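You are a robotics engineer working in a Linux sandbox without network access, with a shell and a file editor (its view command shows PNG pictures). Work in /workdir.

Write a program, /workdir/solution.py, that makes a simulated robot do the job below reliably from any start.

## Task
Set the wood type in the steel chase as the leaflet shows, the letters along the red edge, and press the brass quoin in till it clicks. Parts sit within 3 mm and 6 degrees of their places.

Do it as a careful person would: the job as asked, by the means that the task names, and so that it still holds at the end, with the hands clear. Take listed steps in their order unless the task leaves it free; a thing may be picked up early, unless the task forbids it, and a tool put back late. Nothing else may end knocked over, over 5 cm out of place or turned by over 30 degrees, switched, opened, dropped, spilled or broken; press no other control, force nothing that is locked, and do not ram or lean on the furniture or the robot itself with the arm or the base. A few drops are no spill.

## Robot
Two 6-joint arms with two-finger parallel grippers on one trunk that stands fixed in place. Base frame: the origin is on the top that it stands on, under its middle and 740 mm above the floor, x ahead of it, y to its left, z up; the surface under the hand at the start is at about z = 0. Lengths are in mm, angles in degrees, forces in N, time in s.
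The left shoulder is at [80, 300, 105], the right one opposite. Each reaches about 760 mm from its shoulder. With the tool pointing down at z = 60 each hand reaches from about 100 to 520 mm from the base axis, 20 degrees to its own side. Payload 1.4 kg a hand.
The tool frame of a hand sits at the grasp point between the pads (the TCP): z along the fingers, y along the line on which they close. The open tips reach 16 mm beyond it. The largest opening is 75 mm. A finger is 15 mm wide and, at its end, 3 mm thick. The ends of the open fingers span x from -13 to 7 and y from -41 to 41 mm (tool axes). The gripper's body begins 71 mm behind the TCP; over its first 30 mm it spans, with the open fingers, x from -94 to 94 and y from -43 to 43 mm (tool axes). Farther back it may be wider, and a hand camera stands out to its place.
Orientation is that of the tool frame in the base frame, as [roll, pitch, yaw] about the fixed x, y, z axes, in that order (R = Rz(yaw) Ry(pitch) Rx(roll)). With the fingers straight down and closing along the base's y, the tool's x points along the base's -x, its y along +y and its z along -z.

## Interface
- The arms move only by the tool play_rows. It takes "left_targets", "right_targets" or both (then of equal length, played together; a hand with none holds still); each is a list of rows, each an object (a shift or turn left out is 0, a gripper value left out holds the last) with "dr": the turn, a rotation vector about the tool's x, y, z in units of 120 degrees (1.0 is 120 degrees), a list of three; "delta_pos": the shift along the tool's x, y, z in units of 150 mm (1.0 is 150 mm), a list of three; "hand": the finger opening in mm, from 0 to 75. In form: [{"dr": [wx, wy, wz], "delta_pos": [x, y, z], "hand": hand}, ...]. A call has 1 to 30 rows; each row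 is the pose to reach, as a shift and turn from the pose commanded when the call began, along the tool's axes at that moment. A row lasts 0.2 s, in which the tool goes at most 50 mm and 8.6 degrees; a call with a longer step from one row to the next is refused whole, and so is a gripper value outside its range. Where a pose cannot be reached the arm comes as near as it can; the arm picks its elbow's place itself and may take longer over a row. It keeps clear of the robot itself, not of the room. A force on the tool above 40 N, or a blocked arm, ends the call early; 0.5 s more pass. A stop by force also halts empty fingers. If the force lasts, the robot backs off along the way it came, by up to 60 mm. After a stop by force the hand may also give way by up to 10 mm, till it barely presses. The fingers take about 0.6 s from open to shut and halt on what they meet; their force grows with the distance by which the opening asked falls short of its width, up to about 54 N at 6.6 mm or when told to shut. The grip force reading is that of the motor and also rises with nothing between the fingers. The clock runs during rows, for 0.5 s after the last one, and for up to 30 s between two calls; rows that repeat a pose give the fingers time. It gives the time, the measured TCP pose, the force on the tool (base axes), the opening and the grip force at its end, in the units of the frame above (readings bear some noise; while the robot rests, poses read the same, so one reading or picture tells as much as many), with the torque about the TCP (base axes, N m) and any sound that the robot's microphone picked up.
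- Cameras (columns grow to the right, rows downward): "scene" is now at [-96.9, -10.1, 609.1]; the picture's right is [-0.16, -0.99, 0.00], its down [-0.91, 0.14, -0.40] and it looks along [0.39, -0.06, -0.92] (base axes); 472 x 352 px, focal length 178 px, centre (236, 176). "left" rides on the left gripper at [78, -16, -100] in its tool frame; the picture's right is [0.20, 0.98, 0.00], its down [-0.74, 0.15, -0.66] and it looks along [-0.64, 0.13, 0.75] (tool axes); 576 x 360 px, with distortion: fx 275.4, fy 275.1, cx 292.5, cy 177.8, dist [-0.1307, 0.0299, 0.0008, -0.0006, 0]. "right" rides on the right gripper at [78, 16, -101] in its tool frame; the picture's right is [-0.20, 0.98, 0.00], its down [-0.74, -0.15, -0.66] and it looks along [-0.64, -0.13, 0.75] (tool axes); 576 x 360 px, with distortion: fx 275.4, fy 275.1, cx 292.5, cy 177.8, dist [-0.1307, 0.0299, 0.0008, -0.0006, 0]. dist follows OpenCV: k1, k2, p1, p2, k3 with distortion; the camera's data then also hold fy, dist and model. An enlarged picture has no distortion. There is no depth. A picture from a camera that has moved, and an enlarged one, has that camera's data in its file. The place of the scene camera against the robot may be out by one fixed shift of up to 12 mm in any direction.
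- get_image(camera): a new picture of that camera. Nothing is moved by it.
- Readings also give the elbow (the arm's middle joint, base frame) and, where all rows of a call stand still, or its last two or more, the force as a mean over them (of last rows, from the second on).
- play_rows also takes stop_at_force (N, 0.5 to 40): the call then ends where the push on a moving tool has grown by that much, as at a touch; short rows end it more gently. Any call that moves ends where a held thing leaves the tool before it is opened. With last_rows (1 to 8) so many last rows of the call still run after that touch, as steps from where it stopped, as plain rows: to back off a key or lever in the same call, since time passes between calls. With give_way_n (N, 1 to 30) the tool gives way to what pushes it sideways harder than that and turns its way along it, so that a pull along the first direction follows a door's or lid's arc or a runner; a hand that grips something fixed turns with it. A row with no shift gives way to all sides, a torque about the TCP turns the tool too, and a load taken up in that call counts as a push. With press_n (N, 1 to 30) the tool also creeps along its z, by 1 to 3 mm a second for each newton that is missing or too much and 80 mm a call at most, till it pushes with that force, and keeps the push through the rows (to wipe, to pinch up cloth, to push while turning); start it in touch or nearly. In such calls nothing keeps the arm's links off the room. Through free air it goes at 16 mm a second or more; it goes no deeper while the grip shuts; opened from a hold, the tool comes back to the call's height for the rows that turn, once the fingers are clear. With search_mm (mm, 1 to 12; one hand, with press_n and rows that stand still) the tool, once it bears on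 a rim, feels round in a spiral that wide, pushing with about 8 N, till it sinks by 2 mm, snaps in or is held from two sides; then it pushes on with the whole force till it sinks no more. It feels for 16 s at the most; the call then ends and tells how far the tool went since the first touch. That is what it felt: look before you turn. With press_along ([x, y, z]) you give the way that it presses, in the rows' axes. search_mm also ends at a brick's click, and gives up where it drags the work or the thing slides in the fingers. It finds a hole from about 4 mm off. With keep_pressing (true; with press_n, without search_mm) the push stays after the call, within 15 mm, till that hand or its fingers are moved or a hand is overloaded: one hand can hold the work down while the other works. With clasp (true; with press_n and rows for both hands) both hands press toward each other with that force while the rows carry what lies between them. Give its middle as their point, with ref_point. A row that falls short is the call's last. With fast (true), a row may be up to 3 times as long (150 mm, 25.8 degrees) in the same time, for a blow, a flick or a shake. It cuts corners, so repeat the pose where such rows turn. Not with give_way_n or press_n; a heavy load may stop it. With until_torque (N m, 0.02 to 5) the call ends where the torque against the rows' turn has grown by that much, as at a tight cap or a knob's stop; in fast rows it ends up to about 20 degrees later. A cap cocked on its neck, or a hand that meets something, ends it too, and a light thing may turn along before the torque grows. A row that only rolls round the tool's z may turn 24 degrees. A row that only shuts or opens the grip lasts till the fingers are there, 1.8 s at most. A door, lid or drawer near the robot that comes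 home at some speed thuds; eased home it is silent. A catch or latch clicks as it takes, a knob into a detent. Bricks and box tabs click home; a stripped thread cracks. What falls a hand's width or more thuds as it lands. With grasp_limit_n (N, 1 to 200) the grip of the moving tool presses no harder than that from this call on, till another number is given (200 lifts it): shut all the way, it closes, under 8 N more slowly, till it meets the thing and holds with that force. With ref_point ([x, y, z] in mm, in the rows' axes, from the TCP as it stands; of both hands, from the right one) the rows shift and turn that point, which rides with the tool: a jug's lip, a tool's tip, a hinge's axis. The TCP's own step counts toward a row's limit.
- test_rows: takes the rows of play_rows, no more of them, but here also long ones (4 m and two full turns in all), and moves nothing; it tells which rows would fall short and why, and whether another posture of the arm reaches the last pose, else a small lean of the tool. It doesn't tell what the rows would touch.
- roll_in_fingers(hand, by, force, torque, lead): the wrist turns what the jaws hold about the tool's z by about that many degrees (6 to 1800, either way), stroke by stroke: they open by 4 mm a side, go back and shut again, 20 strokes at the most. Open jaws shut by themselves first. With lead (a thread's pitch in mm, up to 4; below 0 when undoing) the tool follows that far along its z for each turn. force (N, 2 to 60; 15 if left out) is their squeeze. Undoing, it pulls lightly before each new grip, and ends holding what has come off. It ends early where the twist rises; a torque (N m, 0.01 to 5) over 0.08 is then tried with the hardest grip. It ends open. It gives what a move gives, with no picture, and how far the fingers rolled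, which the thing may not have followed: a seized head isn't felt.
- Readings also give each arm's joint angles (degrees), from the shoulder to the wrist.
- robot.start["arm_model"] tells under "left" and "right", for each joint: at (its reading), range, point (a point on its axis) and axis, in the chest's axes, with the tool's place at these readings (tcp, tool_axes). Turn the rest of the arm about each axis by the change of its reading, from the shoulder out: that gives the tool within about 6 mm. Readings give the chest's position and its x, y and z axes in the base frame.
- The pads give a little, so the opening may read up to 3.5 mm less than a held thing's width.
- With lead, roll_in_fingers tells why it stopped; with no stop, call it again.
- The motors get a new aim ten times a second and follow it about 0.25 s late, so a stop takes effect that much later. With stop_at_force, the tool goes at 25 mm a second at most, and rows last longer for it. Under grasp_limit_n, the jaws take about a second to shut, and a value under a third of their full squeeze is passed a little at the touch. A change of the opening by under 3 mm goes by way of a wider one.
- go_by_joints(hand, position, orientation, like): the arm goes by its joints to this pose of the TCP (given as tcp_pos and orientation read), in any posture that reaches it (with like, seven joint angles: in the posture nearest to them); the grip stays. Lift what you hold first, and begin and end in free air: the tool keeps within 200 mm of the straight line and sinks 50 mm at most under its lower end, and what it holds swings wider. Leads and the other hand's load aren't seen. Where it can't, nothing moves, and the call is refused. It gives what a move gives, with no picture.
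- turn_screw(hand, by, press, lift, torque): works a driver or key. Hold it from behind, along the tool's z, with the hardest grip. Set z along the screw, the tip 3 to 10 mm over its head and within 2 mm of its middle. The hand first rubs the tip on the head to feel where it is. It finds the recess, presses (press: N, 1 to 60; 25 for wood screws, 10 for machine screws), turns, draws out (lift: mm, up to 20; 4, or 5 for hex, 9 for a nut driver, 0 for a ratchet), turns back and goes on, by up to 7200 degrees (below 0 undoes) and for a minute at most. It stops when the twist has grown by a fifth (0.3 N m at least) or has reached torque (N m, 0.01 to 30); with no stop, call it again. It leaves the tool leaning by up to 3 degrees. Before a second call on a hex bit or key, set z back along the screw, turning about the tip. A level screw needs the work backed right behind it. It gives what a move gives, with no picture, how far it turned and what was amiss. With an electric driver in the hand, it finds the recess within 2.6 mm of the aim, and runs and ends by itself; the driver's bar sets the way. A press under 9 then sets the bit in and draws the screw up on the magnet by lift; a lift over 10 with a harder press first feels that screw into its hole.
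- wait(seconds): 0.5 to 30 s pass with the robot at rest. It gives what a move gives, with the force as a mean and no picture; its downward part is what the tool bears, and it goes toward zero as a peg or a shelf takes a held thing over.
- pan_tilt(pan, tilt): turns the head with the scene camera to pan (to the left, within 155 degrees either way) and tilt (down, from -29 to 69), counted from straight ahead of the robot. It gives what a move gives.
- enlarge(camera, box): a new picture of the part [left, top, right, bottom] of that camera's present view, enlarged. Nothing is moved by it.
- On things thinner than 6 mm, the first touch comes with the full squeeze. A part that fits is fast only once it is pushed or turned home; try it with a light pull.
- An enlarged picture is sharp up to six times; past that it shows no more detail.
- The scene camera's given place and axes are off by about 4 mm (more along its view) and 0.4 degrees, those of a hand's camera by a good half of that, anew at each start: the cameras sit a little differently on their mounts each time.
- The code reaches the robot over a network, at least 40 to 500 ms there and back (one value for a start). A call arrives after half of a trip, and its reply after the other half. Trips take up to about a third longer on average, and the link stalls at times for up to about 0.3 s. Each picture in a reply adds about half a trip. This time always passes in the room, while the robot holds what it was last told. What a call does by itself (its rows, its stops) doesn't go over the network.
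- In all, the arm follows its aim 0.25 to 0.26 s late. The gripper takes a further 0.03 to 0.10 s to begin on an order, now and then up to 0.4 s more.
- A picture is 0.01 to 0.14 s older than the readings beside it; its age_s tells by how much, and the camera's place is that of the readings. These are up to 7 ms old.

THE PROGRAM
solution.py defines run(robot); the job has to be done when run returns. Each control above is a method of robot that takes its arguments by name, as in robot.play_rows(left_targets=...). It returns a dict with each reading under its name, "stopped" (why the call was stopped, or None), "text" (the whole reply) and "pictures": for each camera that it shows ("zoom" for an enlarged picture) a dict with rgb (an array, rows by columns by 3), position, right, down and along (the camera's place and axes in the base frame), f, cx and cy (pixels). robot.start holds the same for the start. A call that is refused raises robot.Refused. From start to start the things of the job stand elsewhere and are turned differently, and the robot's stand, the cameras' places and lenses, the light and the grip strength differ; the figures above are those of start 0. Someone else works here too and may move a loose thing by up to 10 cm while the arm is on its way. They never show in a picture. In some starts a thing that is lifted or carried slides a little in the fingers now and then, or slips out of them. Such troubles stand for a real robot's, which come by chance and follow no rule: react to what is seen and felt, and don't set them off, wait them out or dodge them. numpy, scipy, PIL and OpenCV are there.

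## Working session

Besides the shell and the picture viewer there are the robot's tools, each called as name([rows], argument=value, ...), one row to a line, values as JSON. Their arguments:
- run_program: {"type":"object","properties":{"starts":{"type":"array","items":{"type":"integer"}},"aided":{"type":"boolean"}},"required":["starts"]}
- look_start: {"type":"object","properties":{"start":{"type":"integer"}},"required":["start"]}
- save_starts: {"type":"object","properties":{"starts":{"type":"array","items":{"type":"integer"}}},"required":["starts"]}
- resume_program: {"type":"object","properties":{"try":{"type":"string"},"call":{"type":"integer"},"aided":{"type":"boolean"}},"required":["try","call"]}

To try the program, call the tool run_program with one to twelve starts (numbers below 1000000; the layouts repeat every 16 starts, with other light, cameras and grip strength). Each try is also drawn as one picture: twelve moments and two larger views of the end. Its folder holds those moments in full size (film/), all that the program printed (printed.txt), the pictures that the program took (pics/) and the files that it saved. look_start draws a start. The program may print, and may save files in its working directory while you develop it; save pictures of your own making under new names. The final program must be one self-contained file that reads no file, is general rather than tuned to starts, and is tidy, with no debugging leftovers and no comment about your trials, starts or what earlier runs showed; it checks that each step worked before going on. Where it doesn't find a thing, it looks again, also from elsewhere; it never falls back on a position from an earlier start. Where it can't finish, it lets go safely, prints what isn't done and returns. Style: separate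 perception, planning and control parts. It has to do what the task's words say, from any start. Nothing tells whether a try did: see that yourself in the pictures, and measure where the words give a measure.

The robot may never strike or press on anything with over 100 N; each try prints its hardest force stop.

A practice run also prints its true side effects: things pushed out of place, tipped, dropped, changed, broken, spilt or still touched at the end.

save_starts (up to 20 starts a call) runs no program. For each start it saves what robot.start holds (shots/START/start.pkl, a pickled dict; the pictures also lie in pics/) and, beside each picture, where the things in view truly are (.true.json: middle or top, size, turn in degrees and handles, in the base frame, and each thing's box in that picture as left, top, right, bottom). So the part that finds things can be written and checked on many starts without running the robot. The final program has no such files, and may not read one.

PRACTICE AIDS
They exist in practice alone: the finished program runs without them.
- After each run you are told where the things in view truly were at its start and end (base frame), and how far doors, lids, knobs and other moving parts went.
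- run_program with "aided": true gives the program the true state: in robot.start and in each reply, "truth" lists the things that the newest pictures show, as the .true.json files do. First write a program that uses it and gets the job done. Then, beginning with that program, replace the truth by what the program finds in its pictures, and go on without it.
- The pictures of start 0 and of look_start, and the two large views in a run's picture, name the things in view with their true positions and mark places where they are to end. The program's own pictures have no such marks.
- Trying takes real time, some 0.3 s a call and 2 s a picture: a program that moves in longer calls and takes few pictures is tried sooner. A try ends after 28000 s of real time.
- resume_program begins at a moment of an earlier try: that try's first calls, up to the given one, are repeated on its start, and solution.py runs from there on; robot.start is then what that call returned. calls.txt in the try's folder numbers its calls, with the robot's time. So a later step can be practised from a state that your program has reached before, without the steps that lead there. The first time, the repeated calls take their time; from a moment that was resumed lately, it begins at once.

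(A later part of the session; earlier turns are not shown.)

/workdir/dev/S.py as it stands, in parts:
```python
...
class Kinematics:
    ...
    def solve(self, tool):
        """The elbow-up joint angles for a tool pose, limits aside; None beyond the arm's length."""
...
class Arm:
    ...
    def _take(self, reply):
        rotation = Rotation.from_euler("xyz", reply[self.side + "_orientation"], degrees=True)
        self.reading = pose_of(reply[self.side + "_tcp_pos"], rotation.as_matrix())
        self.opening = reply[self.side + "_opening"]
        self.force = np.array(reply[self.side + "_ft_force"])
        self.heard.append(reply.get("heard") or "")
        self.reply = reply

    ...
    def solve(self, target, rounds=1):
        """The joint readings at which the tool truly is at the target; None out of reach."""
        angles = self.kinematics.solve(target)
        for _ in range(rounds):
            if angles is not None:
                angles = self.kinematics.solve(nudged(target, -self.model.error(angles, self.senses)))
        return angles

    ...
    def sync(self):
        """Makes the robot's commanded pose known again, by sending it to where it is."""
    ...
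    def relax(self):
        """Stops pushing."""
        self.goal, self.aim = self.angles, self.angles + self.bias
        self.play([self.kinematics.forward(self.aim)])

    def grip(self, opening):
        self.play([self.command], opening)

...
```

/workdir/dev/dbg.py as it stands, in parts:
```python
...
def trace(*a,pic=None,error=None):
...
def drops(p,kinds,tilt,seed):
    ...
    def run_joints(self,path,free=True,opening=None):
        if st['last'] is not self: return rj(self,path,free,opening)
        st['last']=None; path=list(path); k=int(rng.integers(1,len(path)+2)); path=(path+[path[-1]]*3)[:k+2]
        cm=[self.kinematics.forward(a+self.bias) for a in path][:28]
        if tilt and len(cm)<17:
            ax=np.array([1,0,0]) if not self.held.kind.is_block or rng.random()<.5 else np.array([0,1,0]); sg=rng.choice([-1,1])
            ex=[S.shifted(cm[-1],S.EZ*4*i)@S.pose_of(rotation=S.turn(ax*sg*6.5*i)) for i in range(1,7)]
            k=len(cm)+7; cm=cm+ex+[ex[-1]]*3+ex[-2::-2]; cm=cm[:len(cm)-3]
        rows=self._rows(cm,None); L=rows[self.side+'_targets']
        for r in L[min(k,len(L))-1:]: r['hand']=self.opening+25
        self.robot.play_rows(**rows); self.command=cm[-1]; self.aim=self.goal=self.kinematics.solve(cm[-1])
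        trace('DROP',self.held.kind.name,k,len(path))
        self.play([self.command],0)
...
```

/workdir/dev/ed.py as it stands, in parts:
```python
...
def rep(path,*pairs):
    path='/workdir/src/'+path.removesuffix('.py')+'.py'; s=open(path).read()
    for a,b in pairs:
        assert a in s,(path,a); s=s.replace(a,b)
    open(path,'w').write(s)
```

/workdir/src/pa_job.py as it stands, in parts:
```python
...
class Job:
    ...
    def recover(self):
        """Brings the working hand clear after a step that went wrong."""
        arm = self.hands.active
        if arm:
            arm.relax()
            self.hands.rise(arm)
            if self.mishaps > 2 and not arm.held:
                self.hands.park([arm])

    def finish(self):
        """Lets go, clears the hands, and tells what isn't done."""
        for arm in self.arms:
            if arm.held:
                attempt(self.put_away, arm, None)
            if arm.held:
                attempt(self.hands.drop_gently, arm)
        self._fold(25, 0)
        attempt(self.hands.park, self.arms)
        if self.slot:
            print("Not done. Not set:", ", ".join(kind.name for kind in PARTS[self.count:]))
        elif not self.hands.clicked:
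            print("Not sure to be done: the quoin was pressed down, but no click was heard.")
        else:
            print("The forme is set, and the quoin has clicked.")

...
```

```bash
cd /workdir; cat dev/ed.py; python3 - <<'E'
import sys; sys.path.insert(0,'dev')
from ed import *
rep('pa_job',('''        arm = self.hands.active
        if arm:
            arm.relax()''','''        for arm in self.arms:
            arm.is_synced = False       # a stop resets the commanded poses of both
        arm = self.hands.active
        if arm:
            arm.relax()'''))
s=open('dev/dbg.py').read()
s=s.replace("""        self.robot.play_rows(**rows); self.command=cm[-1]; self.aim=self.goal=self.kinematics.solve(cm[-1])
""","""        r=self.robot.play_rows(**rows); self.command=cm[-1]; self.aim=self.goal=self.kinematics.solve(cm[-1])
        if r['stopped'] or 'short' in r['text']: self._take(r); self.sync(); trace('harness stop',r['stopped']); self.grip(self.opening+25)
""")
open('dev/dbg.py','w').write(s)
E
grep -n "def recover" -A12 src/pa_job.py; cat src/p6_plans.py
```

```text
def sub(path,a,b,new):
    path='/workdir/src/'+path.removesuffix('.py')+'.py'; s=open(path).read(); i=s.index(a); j=s.index(b,i) if b else len(s); open(path,'w').write(s[:i]+new+s[j:])
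def rep(path,*pairs):
    path='/workdir/src/'+path.removesuffix('.py')+'.py'; s=open(path).read()
    for a,b in pairs:
        assert a in s,(path,a); s=s.replace(a,b)
    open(path,'w').write(s)
192:    def recover(self):
193-        """Brings the working hand clear after a step that went wrong."""
194-        for arm in self.arms:
195-            arm.is_synced = False       # a stop resets the commanded poses of both
196-        arm = self.hands.active
197-        if arm:
198-            arm.relax()
199-            self.hands.rise(arm)
200-            if self.mishaps > 2 and not arm.held:
201-                self.hands.park([arm])
202-
203-    def finish(self):
204-        """Lets go, clears the hands, and tells what isn't done."""
# ======================================================================================
# Planning: where the arms may go, and how each part gets to its place
# ======================================================================================

CARRY = 46          # height of a carried part's underside over the table
HOVER = 45          # how far back from a grasp the hand stops to look
STEEPEST = 38       # the most that the hand leans near the table
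SET_TIPS = 12       # height of the fingertips on a part that is to be set: they clear the chase


@dataclass
class Grasp:
    """A hold on a part: the tool's pose in the part's frame, and the width between the fingers."""
    arm: "Arm"
    pose: np.ndarray
    width: float
    opening: float = 0.0    # of the fingers on their way in and out
    cost: float = 0.0
    is_plain: bool = True   # one of the few that every search tries
    skew: float = 0.0       # by which the closing fingers turn the part, where the hand has no room square to it

    @property
    def first_opening(self):
        return min(self.opening + 0.45 * abs(self.skew), 75)

    def tool_at(self, pose):
        """The tool's pose as it takes a part that lies at this pose."""
        tool = pose @ self.pose
        if not self.skew:
            return tool
        pinch = pose_of(apply(tool, [-4, 0, TIP - 4]))
        return pinch @ pose_of(rotation=turn(EZ * self.skew)) @ inverse(pinch) @ tool


@dataclass
class Move:
    """A grasp, and where the part is put down for another one; None where it goes into the chase."""
    grasp: Grasp
    rest: np.ndarray
    cost: float


@lru_cache
def hand_points(opening):
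    """Points all over the fingers, the hand's body and its camera."""
    points = [raster(np.linspace(-100, -4, 9), np.linspace(-44, 44, 9), [-67, -96, -125]),
              raster(np.linspace(10, 88, 7), np.linspace(-22, 22, 3), [-92, -112])]
    levels, backs, thicks = np.array(FINGER[::-1]).T
    for z in np.r_[np.arange(TIP, -20, -4), -28, -37, -46, -60]:
        back, thick = np.interp(z, levels, backs), np.interp(z, levels, thicks)
        xs = np.linspace(back, FINGER_FRONT, round((FINGER_FRONT - back) / 6) + 1)
        points.append(raster(xs, np.outer([1, -1], [opening / 2, opening / 2 + thick]).ravel(), [z]))
    return np.vstack(points)


def lean_of(tool):
    return math.degrees(math.acos(np.clip(-tool[2, 2], -1, 1)))


def backed(tool, distance):
    return shifted(tool, -distance * tool[:3, 2])


def steepest(part):
    """The most that a hand at this part leans."""
    return 64 if part.is_on_end else STEEPEST


def hover_over(tool):
    if lean_of(tool) > STEEPEST + 10:
        return backed(tool, HOVER + 10)
    return shifted(backed(tool, HOVER / 2), EZ * HOVER / 2)


class Space:
    """A map of how high things stand, widened by margins."""

    LOW, SHAPE, CELL = np.array([-300, -900]), (600, 900), 2.0
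    MARGINS = (2, 6, 12)

    def __init__(self, scene, postures, without=None):
        """postures are the joint angles at which each arm stands while the other one moves."""
        self.idle = {arm: other.kinematics.balls(angles) for arm in postures
                     for other, angles in postures.items() if other is not arm}
        self.effort = 0     # poses looked at
        heights = np.zeros(self.SHAPE, np.float32)
        solids = [scene.mat.corners, *STAND]
        for thing in scene.around(without):
            berth = np.array([0, 10, 10]) * thing.is_on_end
            solids += [apply(thing.pose, box_corners(low - berth, high + berth)) for low, high in thing.kind.solids]
        for points in sorted(solids, key=lambda points: points[:, 2].max()):
            cells = np.round(16 * (points[:, 1::-1] - self.LOW[::-1]) / self.CELL).astype(np.int32)
            cv2.fillConvexPoly(heights, cv2.convexHull(cells), points[:, 2].max(), shift=4)
        x = self.LOW[0] + self.CELL * np.arange(self.SHAPE[0])
        heights = np.maximum(heights, np.float32((x - scene.leaflet_foot) * LEAFLET_SLOPE)[:, None])
        self.maps = [cv2.dilate(heights, cv2.getStructuringElement(cv2.MORPH_ELLIPSE, (margin + 1,) * 2)) + min(margin, 7)
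                     for margin in self.MARGINS]

    def _cells(self, points):
        cells = np.clip(np.round((points[:, :2] - self.LOW) / self.CELL), 0, np.subtract(self.SHAPE, 1))
        return tuple(cells.astype(int).T)

    def heights(self, points):
        return self.maps[0][self._cells(points)]

    def margin(self, points):
        """The widest of the margins that all these points keep; 0 for none."""
        cells = self._cells(points)
        return max((margin for margin, heights in zip(self.MARGINS, self.maps) if (points[:, 2] > heights[cells]).all()), default=0)

    def has_room(self, kind, rest):
        """Whether a part can be put down on the mat at this pose."""
        return self.margin(apply(rest, kind.edges.points) + 8 * EZ) >= 6

    def pose_cost(self, arm, tool, opening, carried=None):
        """How awkward a pose of the tool is; infinite where it can't be taken."""
        self.effort += 1
        if arm.kinematics.room(arm.kinematics.solve(tool)) < -8:
            return math.inf
        hand = hand_points(round(opening))
        if carried is not None:
            hand = np.vstack([hand, carried])
        margin = self.margin(apply(tool, hand))
        if not margin:
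            return math.inf
        angles = arm.solve(tool)
        room = arm.kinematics.room(angles)
        if room < 3:
            return math.inf
        to_base = arm.kinematics.base_gap(angles, apply(arm.kinematics.forward(angles), hand_points(75)))
        balls = arm.kinematics.balls(angles)
        links = apply(tool @ inverse(arm.kinematics.forward(angles)), balls[balls[:, 4] > 0, :3])
        skin = (links[:, None] + BALL * balls[balls[:, 4] > 0, 3, None, None]).reshape(-1, 3)
        others = self.idle[arm]
        to_other = (norm(balls[:, None, :3] - others[:, :3], axis=2) - balls[:, None, 3] - others[:, 3]).min()
        if to_base < 1 or to_other < 10 or not self.margin(skin):
            return math.inf
        reach = norm(tool[:2, 3] - arm.kinematics.points[0, :2])
        return (3 / margin + 6 / room + 20 / (to_base + 3) + (lean_of(tool) / 40) ** 2 + (max(reach - 400, 0) / 110) ** 2)

    def routes(self, arm, target, opening, carried=None):
        """Joint angles along each free way to a pose: straight, over the top, or drawn in to the base."""
        start, end = arm.angles, arm.angles_for(target)
        ends = arm.pose, target
        base = arm.kinematics.points[0]

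        def drawn_in(tool, height):
            heading = unit((tool[:3, 3] - base) * [1, 1, 0])
            upright = turn_onto(tool[:3, 2], -EZ) @ tool[:3, :3]
            return pose_of(base * [1, 1, 0] + 270 * heading + height * EZ, upright)

        detours = [[], *([shifted(tool, EZ * rise) for tool in ends] for rise in (25, 60)),
                   [drawn_in(ends[0], 110)], [drawn_in(ends[1], 110)], [drawn_in(tool, 110) for tool in ends],
                   [shifted(ends[0], EZ * 40), *(drawn_in(tool, 150) for tool in ends), shifted(ends[1], EZ * 40)]]
        for limit in (2.5, math.inf):
            for detour in detours:
                stops = [start, *map(arm.solve, detour), end]
                if any(arm.kinematics.room(angles) < 1 for angles in stops[1:-1]):
                    continue
                path = [angles for a, b in zip(stops, stops[1:]) for angles in arm.kinematics.sweep(a, b)]
                costs = [self.pose_cost(arm, arm.pose_at(angles), opening if row > 2 else max(opening, arm.opening), carried)
                         for row, angles in enumerate(path)]
                if max(costs[1:], default=0) < min(limit + max(costs[0], costs[-1]), math.inf):
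                    yield path


def tool_axes(closing, approach):
    return np.array([np.cross(closing, approach), closing, approach]).T


def setting_grasps(arm, kind):
    """The holds by which an arm sets a part: across its depth, with the fingers clear of its left neighbour."""
    facing = -arm.outward
    if kind.is_block:
        offset = max((13.5 if facing > 0 else 8) - kind.width / 2, 0)
    else:
        offset = 10 * facing        # so that the hand's camera sees one end
    pose = pose_of([offset, 0, SET_TIPS + 3 * (kind is QUOIN) + TIP], tool_axes(-EY * facing, -EZ))
    poses = [pose, HALF_TURN @ pose] if kind.reversible else [pose]
    return [Grasp(arm, pose, kind.depth) for pose in poses]


def setting_costs(space, chase, arms, slot):
    """How awkward a slot is for each arm that reaches it."""
    tools = {arm: shifted(chase.pose @ slot.pose @ setting_grasps(arm, slot.kind)[0].pose, EZ * 45) for arm in arms}
    costs = {arm: 1.5 * space.pose_cost(arm, tool, slot.kind.depth) for arm, tool in tools.items()}
    return {arm: cost for arm, cost in costs.items() if cost < math.inf}


def moving_grasps(arm, part):
    """Holds across either of a part's level sides, with the hand upright or leaning. The plain ones are
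    at its middle; others are higher up, or toward the ends of a long part."""
    kind = part.kind
    upward = np.abs(part.pose[2, :3]).argmax()
    down = -np.eye(3)[upward] * np.sign(part.pose[2, upward])
    sizes = kind.high - kind.low
    leans = (0, 10, 20, 29, STEEPEST, 45)
    rises, offsets = (0, 0.2 * sizes[upward]), (0,) if kind.is_block else (10, 35, -35)
    if part.is_on_end:
        leans, rises, offsets = (52, 62, 70), (10, 30), (0,)
    elif upward == 1 and not kind.is_block:
        rises = np.add(rises, 4 - sizes[upward] / 2)
    leans = sorted({*leans, *np.negative(leans)})
    for axis, sign, lean, rise, offset in itertools.product(range(3), (1, -1), leans, rises, offsets):
        if axis != upward and sizes[axis] < 60:
            closing = sign * np.eye(3)[axis]
            approach = turn(closing * lean) @ down
            tips = EZ * (kind.height if axis == 2 else kind.body) / 2 - approach * (1 + abs(lean) / 15)
            tips = tips - rise * down + offset * np.cross(closing, down)
            cost = 1.5 * (rise > rises[0]) + 1.5 * (abs(offset) > 10)
            yield Grasp(arm, pose_of(tips - TIP * approach, tool_axes(closing, approach)), sizes[axis],
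                        cost=cost, is_plain=not cost and abs(lean) not in (10, 29, 45))


def can_set(arm, kind, grasp):
    """Whether a hold, as it has turned out, is near enough to one for setting."""
    steps = [step_between(planned.pose, grasp) for planned in setting_grasps(arm, kind)]
    return any(abs(x) < (4 if kind.is_block else 15) and -3.5 < z < 5 and norm(swing) < 12 for x, _, z, *swing in steps)


def put_down_pose(kind, rest, grasp, ground):
    """How a part is held as it is let go to fall into a pose of rest; None where it wouldn't."""
    tool = rest @ grasp
    excess = lean_of(tool) - steepest(Thing(kind, rest))
    if excess > (18 if kind.is_block else 6):
        return None
    if excess > 0 and kind.is_block:
        rest = nudged(rest, np.r_[0, 0, 0, unit(np.cross(tool[:3, 2], -EZ)) * excess])
    return ground.rested(kind, rest)


class Planner:
    """Finds the fewest moves that bring a part to its slot or, with no slot, out of the way."""

    EFFORT = 8000       # poses that are looked at for each number of moves

    def __init__(self, scene, postures, part, slot, barred=()):
        self.scene, self.arms, self.part, self.kind, self.slot = scene, list(postures), part, part.kind, slot
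        self.space, self.barred = Space(scene, postures, part), barred
        self.setters = setting_costs(self.space, scene.chase, self.arms, slot) if slot else {}
        self.onward = {}

    def priced(self, grasp, pose):
        """The grasp with its opening, and the cost added that it has for a part at this pose."""
        tool, best = grasp.tool_at(pose), replace(grasp, cost=math.inf)
        if lean_of(tool) > steepest(Thing(self.kind, pose)) + 8 or any(
                arm is grasp.arm and np.less(gap_between(tool, failed), (8, 8)).all() for arm, failed in self.barred):
            return best
        if grasp.skew and not self.space.margin(apply(tool @ inverse(grasp.pose), self.kind.edges.points) + 8 * EZ):
            return best
        for room, penalty in ((12, 0), (6, 1)):
            if best.cost > penalty + 1.5:
                opened = replace(grasp, opening=grasp.width + room)
                opened.cost = self.space.pose_cost(grasp.arm, tool, opened.first_opening) + penalty
                best = min(best, opened, key=lambda each: each.cost)
        if best.cost < math.inf:
            best.cost += grasp.cost + 0.3 * self.space.pose_cost(grasp.arm, hover_over(tool), best.first_opening)
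        return best

    def grasps(self, pose, thorough, skews=(0,)):
        """The best of the holds by which the part can be moved from a pose."""
        grasps = [self.priced(replace(grasp, skew=skew), pose) for arm in self.arms
                  for grasp in moving_grasps(arm, Thing(self.kind, pose)) if thorough or grasp.is_plain for skew in skews]
        best = sorted((grasp for grasp in grasps if grasp.cost < math.inf), key=lambda grasp: grasp.cost)
        return [grasp for rank, grasp in enumerate(best) if rank < 20 or grasp.is_plain]

    @cached_property
    def first_grasps(self):
        return self.grasps(self.part.pose, True) or self.grasps(self.part.pose, True, (-27, 27))

    def direct(self, pose):
        moves = [Move(grasp, None, grasp.cost + cost) for arm, cost in self.setters.items()
                 for grasp in (self.priced(grasp, pose) for grasp in setting_grasps(arm, self.kind))]
        return min(moves, key=lambda move: move.cost, default=Move(None, None, math.inf))

    @cached_property
    def spots(self):
        """Free places on the mat, the handy ones first."""
        cells = apply(self.scene.mat.pose, raster(range(-110, 111, 20), range(-360, 361, 20), [0]))
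        radius = norm(self.kind.high[:2])
        free = np.min([thing.distance(cells + 8 * EZ) for thing in self.scene.around(self.part)], 0)
        free = np.minimum(free, self.scene.mat.inset(cells) + 15) - radius
        merit = np.minimum(free, 55) - 0.12 * norm(cells - self.scene.chase.middle, axis=1) - 0.05 * norm(cells - self.part.middle, axis=1)
        spots = []
        for index in np.argsort(-merit):
            if free[index] > (12 if self.kind.is_block else -35) and all(norm(cells[index] - spot) > 55 for spot in spots):
                spots.append(cells[index])
        return spots[:14]

    def rests(self, upright):
        """Poses of rest at the free places."""
        sides = SIDES[:1] if upright else SIDES[::-1] if self.slot else SIDES[:4 + 2 * self.kind.is_block]
        for spot, side, yaw in itertools.product(self.spots, sides, range(0, 360, 30)):
            rotation = turn(EZ * yaw) @ side
            lowest = (rotation[2] * np.array([self.kind.low, self.kind.high])).min(0).sum()
            yield pose_of(spot - rotation @ self.kind.middle * [1, 1, 0] - EZ * lowest, rotation)

    def relay(self, grasps, relays, patience):
        """The cheapest putting down from one of these grasps, as the first of so many.
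        patience is the number of rests that are still tried once one will do."""
        best, tried = Move(None, None, math.inf), 0
        for index, rest in enumerate(self.rests(relays == 1) if grasps else ()):
            tried += best.cost < math.inf
            if tried > patience or self.space.effort > self.EFFORT:
                break
            limit = steepest(Thing(self.kind, rest)) + (18 if self.kind.is_block else 6)
            fitting = [grasp for grasp in grasps if lean_of(rest @ grasp.pose) < limit]
            if not fitting or not self.space.has_room(self.kind, rest):
                continue
            for grasp in fitting:
                if grasp.cost + self.onward.get((index, relays), 0) + 0.5 > best.cost:
                    break
                down = self.priced(replace(grasp, skew=0), put_down_pose(self.kind, rest, grasp.pose, self.scene.ground))
                if down.cost < best.cost:
                    if (index, relays) not in self.onward:
                        self.onward[index, relays] = self.best(rest, relays - 1).cost if self.slot else 0
                    cost = down.cost + self.onward[index, relays]
                    if cost < best.cost:
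                        best = Move(replace(grasp, opening=min(grasp.opening, down.opening)), rest, cost)
        return best

    def best(self, pose, relays):
        """The cheapest first move of those that set the part after so many puttings down."""
        if not relays:
            return self.direct(pose)
        first = pose is self.part.pose
        grasps = self.first_grasps if first else self.grasps(pose, False)
        return self.relay(grasps, relays, 60 if first and relays == 1 else 0)

    def next_move(self):
        """The move to make next; None where there is none."""
        best = Move(None, None, math.inf)
        for relays in range(4 if self.setters else 0 if self.slot else 3):
            if best.cost > 5 * relays + 2 and (relays < 2 or best.cost == math.inf):
                self.space.effort = 0
                move = self.best(self.part.pose, relays)
                move.cost += 3 * relays
                best = min(best, move, key=lambda move: move.cost)
        return best if best.cost < math.inf else None

    def next_rest(self, grasp):
        """Where to put down the part that is held so; None where there is no place."""
        for relays in (1, 2, 3):
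            self.space.effort = 0
            move = self.relay([grasp], relays, 60 if relays == 1 else 0)
            if move.cost < math.inf:
                return move
        return None


def blockers(scene, postures, part, slot, barred):
    """The loose parts in the way of the hand that would take this one, were they not there."""
    move = Planner(replace(scene, loose=[part]), postures, part, slot, barred).next_move()
    if not move:
        return []
    hand = apply(move.grasp.tool_at(part.pose), hand_points(round(move.grasp.first_opening)))
    gaps = {other: other.distance(hand).min() for other in scene.loose if other is not part}
    return sorted((other for other in gaps if gaps[other] < 30), key=gaps.get)


def clear_spots(scene, arm):
    """Bare places on the mat in easy reach of an arm, the best first."""
    cells = apply(scene.mat.pose, raster(range(-100, 101, 20), range(-340, 341, 20), [0]))
    free = np.min([scene.mat.inset(cells)] + [thing.distance(cells) for thing in scene.things], 0)
    reach = norm((cells - arm.kinematics.points[0])[:, :2], axis=1)
    merit = np.minimum(free, 90) - 0.2 * np.abs(reach - 320) - 0.1 * norm(cells - scene.mat.pose[:3, 3], axis=1)
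    return cells[np.argsort(-merit)][:72:12]


def side_views(space, arms, chase, slot):
    """How awkward it is for each arm to look at a slot's row from the robot's side, and the tool's pose for that."""
    spot = apply(chase.pose, [0, slot.pose[1, 3], WALL])
    for arm, heading, lean in itertools.product(arms, (0, -15, 15), (15, 5)):
        rotation = chase.pose[:3, :3] @ upright(heading - 90) @ turn(-EY * lean)
        tool = pose_of(spot - rotation @ (arm.mount[:3, 3] + [-90, 0, 215]), rotation)
        yield space.pose_cost(arm, tool, 75) + abs(heading) / 15 + (lean < 10), arm, tool


def viewpoints(space, arms, spot):
    """Arms and tool poses from which a hand's camera looks down on a spot, the handiest first."""
    found = []
    for arm, heading, lean in itertools.product(arms, range(0, 360, 45), (-20, 0, 20)):
        rotation = upright(heading) @ turn(EY * lean)
        tool = pose_of(spot - rotation @ (arm.mount[:3, 3] + [-85, 0, 225]), rotation)
        found.append((space.pose_cost(arm, tool, 75), arm, tool))
    return [(arm, tool) for cost, arm, tool in sorted(found, key=lambda each: each[0]) if cost < math.inf]
```

```bash
cd /workdir; cat src/head.py src/p0_geometry.py; cut -c1-200 src/p1_things.py
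```

```text
import itertools
import math
from collections import Counter
from contextlib import suppress
from dataclasses import dataclass, field, replace
from functools import cached_property, lru_cache, partial

import cv2
import numpy as np
from numpy.linalg import norm
from scipy.optimize import linprog
from scipy.spatial import cKDTree
from scipy.spatial.transform import Rotation
# ======================================================================================
# Geometry: poses are 4 x 4 matrices, lengths mm, angles degrees
# ======================================================================================

EX, EY, EZ = np.eye(3)
BALL = np.array([np.divide(way, norm(way)) for way in itertools.product((-1, 0, 1), repeat=3) if any(way)])
HALF_TURN = np.diag([-1.0, -1, 1, 1])


def pose_of(position=(0, 0, 0), rotation=None):
    pose = np.eye(4)
    pose[:3, 3] = position
    if rotation is not None:
        pose[:3, :3] = rotation
    return pose


def turn(vector):
    """Rotation matrix of a rotation vector in degrees."""
    return cv2.Rodrigues(np.radians(np.asarray(vector, float)))[0]


def turn_vector(rotation):
    return Rotation.from_matrix(rotation).as_rotvec(degrees=True)


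def inverse(pose):
    return pose_of(-pose[:3, :3].T @ pose[:3, 3], pose[:3, :3].T)


def apply(pose, points):
    return np.asarray(points, float) @ pose[:3, :3].T + pose[:3, 3]


def shifted(pose, shift):
    return pose_of(pose[:3, 3] + shift, pose[:3, :3])


def nudged(pose, step):
    """The pose shifted by step[:3] and turned about its own origin by step[3:], in outer axes."""
    return pose_of(pose[:3, 3] + step[:3], turn(step[3:]) @ pose[:3, :3])


def step_between(start, end):
    """The step that nudges start into end."""
    return np.r_[end[:3, 3] - start[:3, 3], turn_vector(end[:3, :3] @ start[:3, :3].T)]


def gap_between(start, end):
    """Distance and angle between two poses."""
    step = step_between(start, end)
    return norm(step[:3]), norm(step[3:])


def line(start, end, distance, angle):
    """Poses from start (left out) to end, at most that distance and angle apart."""
    step = step_between(start, end)
    count = math.ceil(max(norm(step[:3]) / distance, norm(step[3:]) / angle, 1))
    return [nudged(start, step * k / count) for k in range(1, count)] + [end]


def unit(vectors):
    return vectors / np.maximum(norm(vectors, axis=-1, keepdims=True), 1e-9)


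def angle_about(axis, start, end):
    """The turn about axis that brings start closest to end."""
    (a, b, c), (d, e, f), (g, h, i) = axis, start, end
    sine = a * (e * i - f * h) + b * (f * g - d * i) + c * (d * h - e * g)
    return math.degrees(math.atan2(sine, start @ end - (axis @ start) * (axis @ end)))


def turn_onto(start, end):
    """The least rotation that takes the direction start to the direction end."""
    axis = unit(np.cross(start, end))
    return turn(axis * angle_about(axis, start, end))


def upright(heading):
    """The tool's axes with the fingers down and its x at that heading."""
    return turn(EZ * heading) @ np.diag([1.0, -1, -1])


def raster(*ticks):
    return np.array(list(itertools.product(*ticks)), float)


def box_corners(low, high):
    return raster(*zip(low, high))


def cylinder(radius, height):
    """Points round the top of an upright cylinder about the origin."""
    return np.array([turn(EZ * angle) @ [radius, 0, height] for angle in range(0, 360, 20)])


def spread(sizes, frame=None):
    """Information matrix of a step with independent errors of these sizes, along the axes of a frame."""
    axes = np.eye(6) if frame is None else np.kron(np.eye(2), frame[:3, :3])
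    return axes @ np.diag(1 / np.square(np.asarray(sizes, float))) @ axes.T
# ======================================================================================
# The things of the job
# ======================================================================================
# A thing's own frame has its origin under its middle. As it lies in the finished forme,
# x points to the robot's right, y to the red edge and z up.

GRID = 10.0                         # pitch of the lines on the mat
MAT_SIZE, MAT_TOP = np.array([300.0, 800.0]), 6.0
TABLE = (-20, -750), (500, 750)     # the area in which things are looked for
LEAFLET_GAP, LEAFLET_SLOPE = 18, 2.8    # the leaflet stands behind the mat and leans back
STAND = [cylinder(62, 48), cylinder(46, 120), cylinder(31, 700),    # the scene camera's pole
         box_corners([20, 195, 0], [100, 405, 4]), box_corners([20, -405, 0], [100, -195, 4])]     # the arms' plates
OPENING = np.array([121.0, 89.0])   # the inside of the chase
WALL, FLOOR = 12.0, 3.0             # heights of its bars and of its floor
RELIEF = 3.0                        # how far a glyph stands out of its block

# Outlines of the glyphs as seen on the blocks, in tenths of a mm
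GLYPHS = {
    "O": "83,0 79,38 68,70 50,96 27,112 0,118 -27,112 -50,96 -68,70 -79,38 -83,0 -79,-38 -68,-70 -50,-96 "
         "-27,-112 0,-118 27,-112 50,-96 68,-70 79,-38 / 45,0 43,25 37,44 28,59 16,68 0,71 -16,68 -28,59 "
         "-37,44 -43,25 -45,0 -43,-25 -37,-44 -28,-59 -16,-68 0,-71 16,-68 28,-59 37,-44 43,-25",
    "bat": "-156,-21 -156,-27 -132,-13 -122,-15 -113,-22 -102,-54 -80,-36 -63,-40 -58,-45 -46,-74 -31,-64 "
           "-17,-82 -5,-89 5,-89 12,-86 29,-66 33,-66 46,-74 58,-45 75,-36 80,-36 102,-54 112,-24 127,-13 "
           "156,-26 138,54 95,85 89,81 60,43 37,27 34,30 35,49 30,85 9,56 -9,56 -29,86 -35,48 -34,30 -36,28 "
           "-55,39 -89,83 -95,85 -138,54",
    "S": "-8,-120 -22,-117 -39,-110 -48,-102 -57,-91 -65,-76 -68,-66 -70,-52 -68,-31 -60,-12 -47,3 -29,14 7,31 "
         "18,39 23,49 22,61 12,74 1,75 -6,72 -12,67 -16,55 -19,51 -64,51 -62,76 -57,87 -42,105 -19,117 -5,120 "
         "11,120 22,118 36,112 48,104 61,89 67,75 70,58 69,32 65,20 58,9 49,-1 34,-10 -4,-27 -18,-38 -22,-48 "
         "-21,-61 -12,-72 3,-74 11,-72 17,-66 21,-58 25,-48 70,-48 70,-59 66,-74 55,-94 44,-106 34,-112 17,-118 "
         "7,-120",
    "Y": "94,118 44,117 4,27 0,23 -10,38 -45,116 -95,115 -25,-37 -23,-112 -21,-117 24,-116 24,-45 26,-36 "
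         "96,115",
    "pumpkin": "-93,50 -107,43 -119,29 -130,2 -133,-25 -131,-45 -118,-78 -104,-92 -87,-97 -85,-94 -96,-66 -101,-31 "
               "-97,14 -85,45 -86,50 / 86,51 85,46 97,18 102,-20 99,-62 86,-95 92,-98 107,-91 124,-69 132,-43 "
               "133,-11 126,17 115,36 104,46 / -53,63 -68,54 -84,33 -93,1 -95,-24 -91,-59 -80,-88 -60,-106 -43,-110 "
               "-31,-105 -29,-100 -41,-54 -42,-6 -38,24 -28,56 -37,62 / 45,64 37,62 29,56 37,28 42,-6 41,-61 31,-105"
               " 42,-110 52,-110 63,-105 73,-95 85,-72 92,-41 93,-7 85,27 74,48 62,59 / -3,69 -20,54 -29,33 -34,8 "
               "-36,-35 -31,-72 -23,-95 -10,-111 -5,-114 4,-114 16,-104 22,-93 33,-55 36,-27 33,15 26,40 14,61 5,68 "
               "/ -7,114 -14,88 -14,78 14,78 15,87 10,112 7,115",
    "word": "-174,-54 -180,-66 -191,-68 -194,-65 -179,-53 / 58,-51 58,-60 52,-67 46,-69 39,-65 42,-60 / -192,-22 "
            "-181,-36 -181,-40 -190,-50 -197,-52 -199,-50 -199,-37 -196,-25 / 39,-21 44,-23 53,-38 46,-48 36,-52 "
            "34,-50 34,-35 / -147,-7 -142,-5 -135,-9 -127,-17 -118,-33 -123,-34 -136,-25 -145,-16 / 66,36 65,26 "
            "71,20 82,19 87,23 87,30 81,37 69,38 / -52,40 -47,36 -44,25 -50,31 / -243,-38 -229,-57 -216,-63 "
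            "-204,-76 -194,-80 -173,-78 -159,-63 -143,-74 -128,-79 -107,-77 -93,-63 -73,-74 -59,-73 -53,-69 "
            "-50,-63 -50,-51 -55,-34 -55,-26 -52,-23 -46,-24 -39,-32 -20,-72 -14,-77 -9,-77 -5,-73 2,-57 16,-63 "
            "27,-75 40,-80 60,-77 73,-63 91,-73 103,-75 115,-70 122,-56 133,-57 142,-53 146,-48 149,-48 171,-73 "
            "179,-77 190,-77 196,-71 201,-60 216,-73 227,-76 239,-68 243,-55 236,-22 225,-7 217,-8 215,-11 "
            "226,-47 225,-59 219,-61 211,-53 195,-27 190,-12 181,-8 176,-15 181,-41 181,-60 177,-62 158,-39 "
            "150,-22 148,-8 143,-1 135,0 130,-6 135,-26 135,-41 131,-47 125,-47 117,-38 112,-23 101,-5 94,1 88,2 "
            "83,-2 83,-6 103,-48 103,-59 98,-63 92,-63 80,-54 69,-36 55,-25 41,-3 39,8 34,13 27,11 26,-6 17,-31 "
            "15,-49 11,-51 5,-47 -4,-33 -17,8 -38,52 -53,73 -63,79 -69,76 -72,68 -66,39 -47,5 -27,-15 -23,-28 "
            "-25,-30 -34,-18 -49,-6 -61,-5 -68,-8 -74,-16 -76,-27 -67,-57 -70,-63 -77,-62 -92,-47 -102,-26 "
            "-119,-6 -133,3 -144,6 -153,5 -160,0 -160,-19 -145,-37 -130,-45 -116,-48 -112,-52 -113,-62 -119,-67 "
            "-133,-67 -147,-59 -158,-48 -163,-37 -171,-32 -187,-13 -193,5 -200,13 -206,10 -206,-4 -216,-35 "
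            "-217,-51 -223,-52 -238,-36",
    "K": "-84,116 -10,1 -88,-116 -33,-116 28,-28 36,-22 39,-42 41,-116 86,-117 88,-115 87,116 50,117 41,115 "
         "39,35 36,21 15,46 -33,116",
    "P": "-17,69 -8,73 18,73 26,70 28,16 25,13 -4,11 -13,13 -22,20 -28,34 -28,51 -25,60 / -34,112 -47,105 "
         "-59,94 -73,65 -75,33 -73,19 -66,2 -50,-17 -33,-27 -15,-32 24,-34 28,-38 31,-116 71,-117 74,-115 "
         "75,-76 74,115 72,117 -10,117",
}


@dataclass
class Edges:
    """Points along the edges of a thing."""
    points: np.ndarray
    tangents: np.ndarray    # on a glyph, the ink lies to their left
    faces: np.ndarray       # normals of the two faces that meet there
    inked: np.ndarray       # whether they belong to the glyph

    @staticmethod
    def of_line(start, end, faces, inked, spacing):
        count = max(round(norm(end - start) / spacing), 1)
        points = start + np.outer((np.arange(count) + 0.5) / count, end - start)
        return Edges(points, np.tile(unit(end - start), (count, 1)), np.tile(faces, (count, 1, 1)),
                     np.full(count, inked))

    @staticmethod
    def of_bar(width, section, spacing):
        """A bar along x, whose cross-section has these corners (y, z), counter-clockwise."""
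        corners = np.c_[np.zeros(len(section)), section]
        nexts, half = np.roll(corners, -1, 0), EX * width / 2
        faces = unit(np.cross(nexts - corners, EX))
        lines = []
        for start, end, face, before in zip(corners, nexts, faces, np.roll(faces, 1, 0)):
            lines.append(Edges.of_line(start - half, start + half, [face, before], False, spacing))
            lines += [Edges.of_line(start + way * half, end + way * half, [face, way * EX], False, spacing) for way in (1, -1)]
        return Edges.joined(lines)

    @staticmethod
    def of_box(width, depth, height, spacing):
        return Edges.of_bar(width, np.array([[-0.5, 0], [0.5, 0], [0.5, 1], [-0.5, 1]]) * [depth, height], spacing)

    @staticmethod
    def joined(pieces):
        return Edges(*(np.concatenate(column) for column in zip(*(vars(piece).values() for piece in pieces))))

    def only(self, chosen):
        return Edges(*(column[chosen] for column in vars(self).values()))

    def at(self, pose):
        return Edges(apply(pose, self.points), self.tangents @ pose[:3, :3].T, self.faces @ pose[:3, :3].T, self.inked)

    def facing(self, eye):
        """How squarely each of the two faces is turned to the eye."""
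        return (self.faces * unit(eye - self.points)[:, None]).sum(2)


class Kind:
    """A kind of thing: a box, which may bear a glyph."""

    def __init__(self, name, width, depth, height, reversible=False):
        self.name, self.width, self.depth, self.body = name, width, depth, height
        self.reversible = reversible        # the same after half a turn
        self.outlines = [np.array([pair.split(",") for pair in outline.split()], float) / 10
                         for outline in GLYPHS[name].split("/")] if name in GLYPHS else []
        self.is_block = bool(self.outlines)
        self.height = height + RELIEF * self.is_block
        self.low = np.array([-width / 2, -depth / 2, 0])
        self.high = np.array([width / 2, depth / 2, self.height])
        self.middle = EZ * height / 2
        self.solids = [(self.low, np.r_[self.high[:2], height])]

    def ink(self, points):
        """Which points of the face (x, y) lie on the glyph."""
        within = [[cv2.pointPolygonTest(outline.astype(np.float32), (x, y), False) > 0 for x, y in points.tolist()]
                  for outline in self.outlines]
        return np.sum(within, 0) % 2 == 1

    @cached_property
    def edges(self):
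        pieces = [Edges.of_box(self.width, self.depth, self.body, 2.5)]
        for outline in self.outlines:
            corners = np.c_[outline, np.full(len(outline), self.height)]
            line = Edges.joined([Edges.of_line(start, end, [EZ, EZ], True, 1.8)
                                 for start, end in zip(corners, np.roll(corners, -1, 0))])
            if self.ink((line.points + 0.15 * np.cross(EZ, line.tangents))[:, :2]).mean() < 0.5:
                line.tangents = -line.tangents
            pieces.append(line)
        return Edges.joined(pieces)

    @cached_property
    def bulk(self):
        """Points all through it, which show in its colour."""
        return raster(*map(np.linspace, self.low + 1.2, self.solids[0][1] - 1.2, (12, 4, 4)))

    @cached_property
    def face(self):
        """A raster of points over the glyph's plane, and how much of each is ink."""
        x, y = np.meshgrid(*(np.arange(-half + 0.5, half, 0.25) for half in self.high[:2]))
        ink = self.ink(np.c_[x.ravel(), y.ravel()]).reshape(x.shape).astype(np.float32)
        points = np.dstack([x, y, np.full(x.shape, self.height)])
        return points[::2, ::2], cv2.GaussianBlur(ink, (0, 0), 1.2)[::2, ::2]


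class Chase(Kind):
    """The steel frame; only the rims of its top face are sharp enough to go by."""

    def __init__(self, width, depth):
        super().__init__("chase", width, depth, WALL)
        (left, near, _), (right, far, _), (x, y) = self.low, self.high, OPENING / 2
        self.solids = [(np.array([a, b, 0]), np.array([c, d, WALL])) for a, b, c, d in (
            (left, near, -x, far), (x, near, right, far), (left, near, right, -y), (left, y, right, far))]
        self.solids.append((self.low, np.array([right, far, FLOOR])))

    @cached_property
    def edges(self):
        height = WALL - 1.2     # below their bevels
        rims = Edges.joined([Edges.of_box(*sides, height, 4) for sides in ((self.width, self.depth), OPENING + 0.8)])
        return rims.only(rims.points[:, 2] > height - 0.1)

    @cached_property
    def bulk(self):
        """Only the tops of its bars; its other faces mirror the mat."""
        points = Edges.of_box(*(self.high[:2] + OPENING / 2), WALL, 6).points
        return points[points[:, 2] > WALL - 0.1]


class Quoin(Kind):
    """A bar with a dark slit along its top, and a foot that tapers."""

    TAPER, FOOT = 5.5, 7.0

    @cached_property
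    def edges(self):
        half = [(self.FOOT / 2, 0), (self.depth / 2, self.TAPER), (self.depth / 2, self.height)]
        return Edges.of_bar(self.width, half + [(-y, z) for y, z in half[::-1]], 2.5)

    @cached_property
    def bulk(self):
        return raster(*map(np.linspace, self.low + [1.2, 1.2, self.TAPER], self.high - 1.2, (12, 4, 4)))


CHASE = Chase(147, 115)
Y, K, P, S = (Kind(name, width, 28, 20) for name, width in (("Y", 23), ("K", 21.5), ("P", 18.5), ("S", 17)))
O = Kind("O", 20, 28, 20, reversible=True)
BAT, WORD, PUMPKIN = (Kind(name, width, 30, 20) for name, width in (("bat", 36), ("word", 53), ("pumpkin", 31)))
STRIP = Kind("strip", 120, 8, 18, reversible=True)
QUOIN = Quoin("quoin", 120, 14, 20, reversible=True)

# The leaflet's forme, row by row from the red edge and from left to right
FORME = [[Y, K, O, O, P, S], [STRIP], [BAT, WORD, PUMPKIN], [STRIP], [QUOIN]]
PARTS = list(itertools.chain(*FORME))


@dataclass
class Slot:
    """A place in the forme; its pose is in the chase's frame."""
    kind: Kind
    row: int
    pose: np.ndarray
    ends_row: bool

    def offset(self, part, chase):
        """The step from the slot to a part, in the chase's axes."""
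        pose = inverse(chase.pose) @ part.pose
        return step_between(self.pose, pose @ HALF_TURN if self.kind.reversible and pose[0, 0] < 0 else pose)

    def lag(self, part, chase):
        """How far a part has yet to be pushed toward the red edge; None unless it stands ready for that."""
        x, y, z, *lean, yaw = self.offset(part, chase)
        level = z < 12 and norm(lean) < 9 if self.kind is QUOIN else z < 2.5 and norm(lean) < 4.5
        if level and -2.5 < x < (2.5 if self.ends_row else 6) and -16 < y < 3 and abs(yaw) < 9:
            return self.kind.width / 2 * math.radians(max(abs(yaw) - 0.7, 0)) - y
        return None

    def holds(self, part, chase):
        """Whether a part is down on the floor, and so near that the rows behind it press it home."""
        lag = self.lag(part, chase)
        return lag is not None and lag < 5 and self.offset(part, chase)[2] < 2.5

    def overhang(self, part, chase):
        """How far a strip that stands in its row lies to the right, where one end rides on a bar; else 0."""
        x, y, z, roll, slope, yaw = self.offset(part, chase)
        in_row = self.kind is STRIP and -16 < y < 3 and 2.5 < z < 8 and max(abs(roll), abs(yaw)) < 9
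        return -math.copysign(max(abs(x), 1), slope) if in_row and abs(slope) > 2.5 else 0


def forme_slots():
    slots, far = [], OPENING[1] / 2
    for index, row in enumerate(FORME):
        left = -OPENING[0] / 2
        for count, kind in enumerate(row, 1):
            slots.append(Slot(kind, index, pose_of([left + kind.width / 2, far - kind.depth / 2, FLOOR]), count == len(row)))
            left += kind.width
        far -= row[0].depth
    return slots


SLOTS = forme_slots()

# The hand, in tool axes. A finger's cross-sections: z, how far back it reaches along x, its thickness
TIP = 16.0
FINGER = [(TIP, -5.5, 3.3), (-6, -27, 7.3), (-46, -62, 24), (-72, -62, 24)]
FINGER_FRONT = 6.8
APEX = np.array([5.5, 1.75, 15.3])      # the point of a closed finger, as its camera sees it
HAND_BODY = box_corners([-94, -52, -110], [12, 52, -68])


def hand_hulls(opening):
    """Convex pieces that make up the hand."""
    sections = [box_corners([back, opening / 2, z], [FINGER_FRONT, opening / 2 + thick, z]) for z, back, thick in FINGER]
    pieces = [np.vstack(sections[:2]), np.vstack(sections[1:])]
    return [piece * [1, side, 1] for piece in pieces for side in (1, -1)] + [HAND_BODY]
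```

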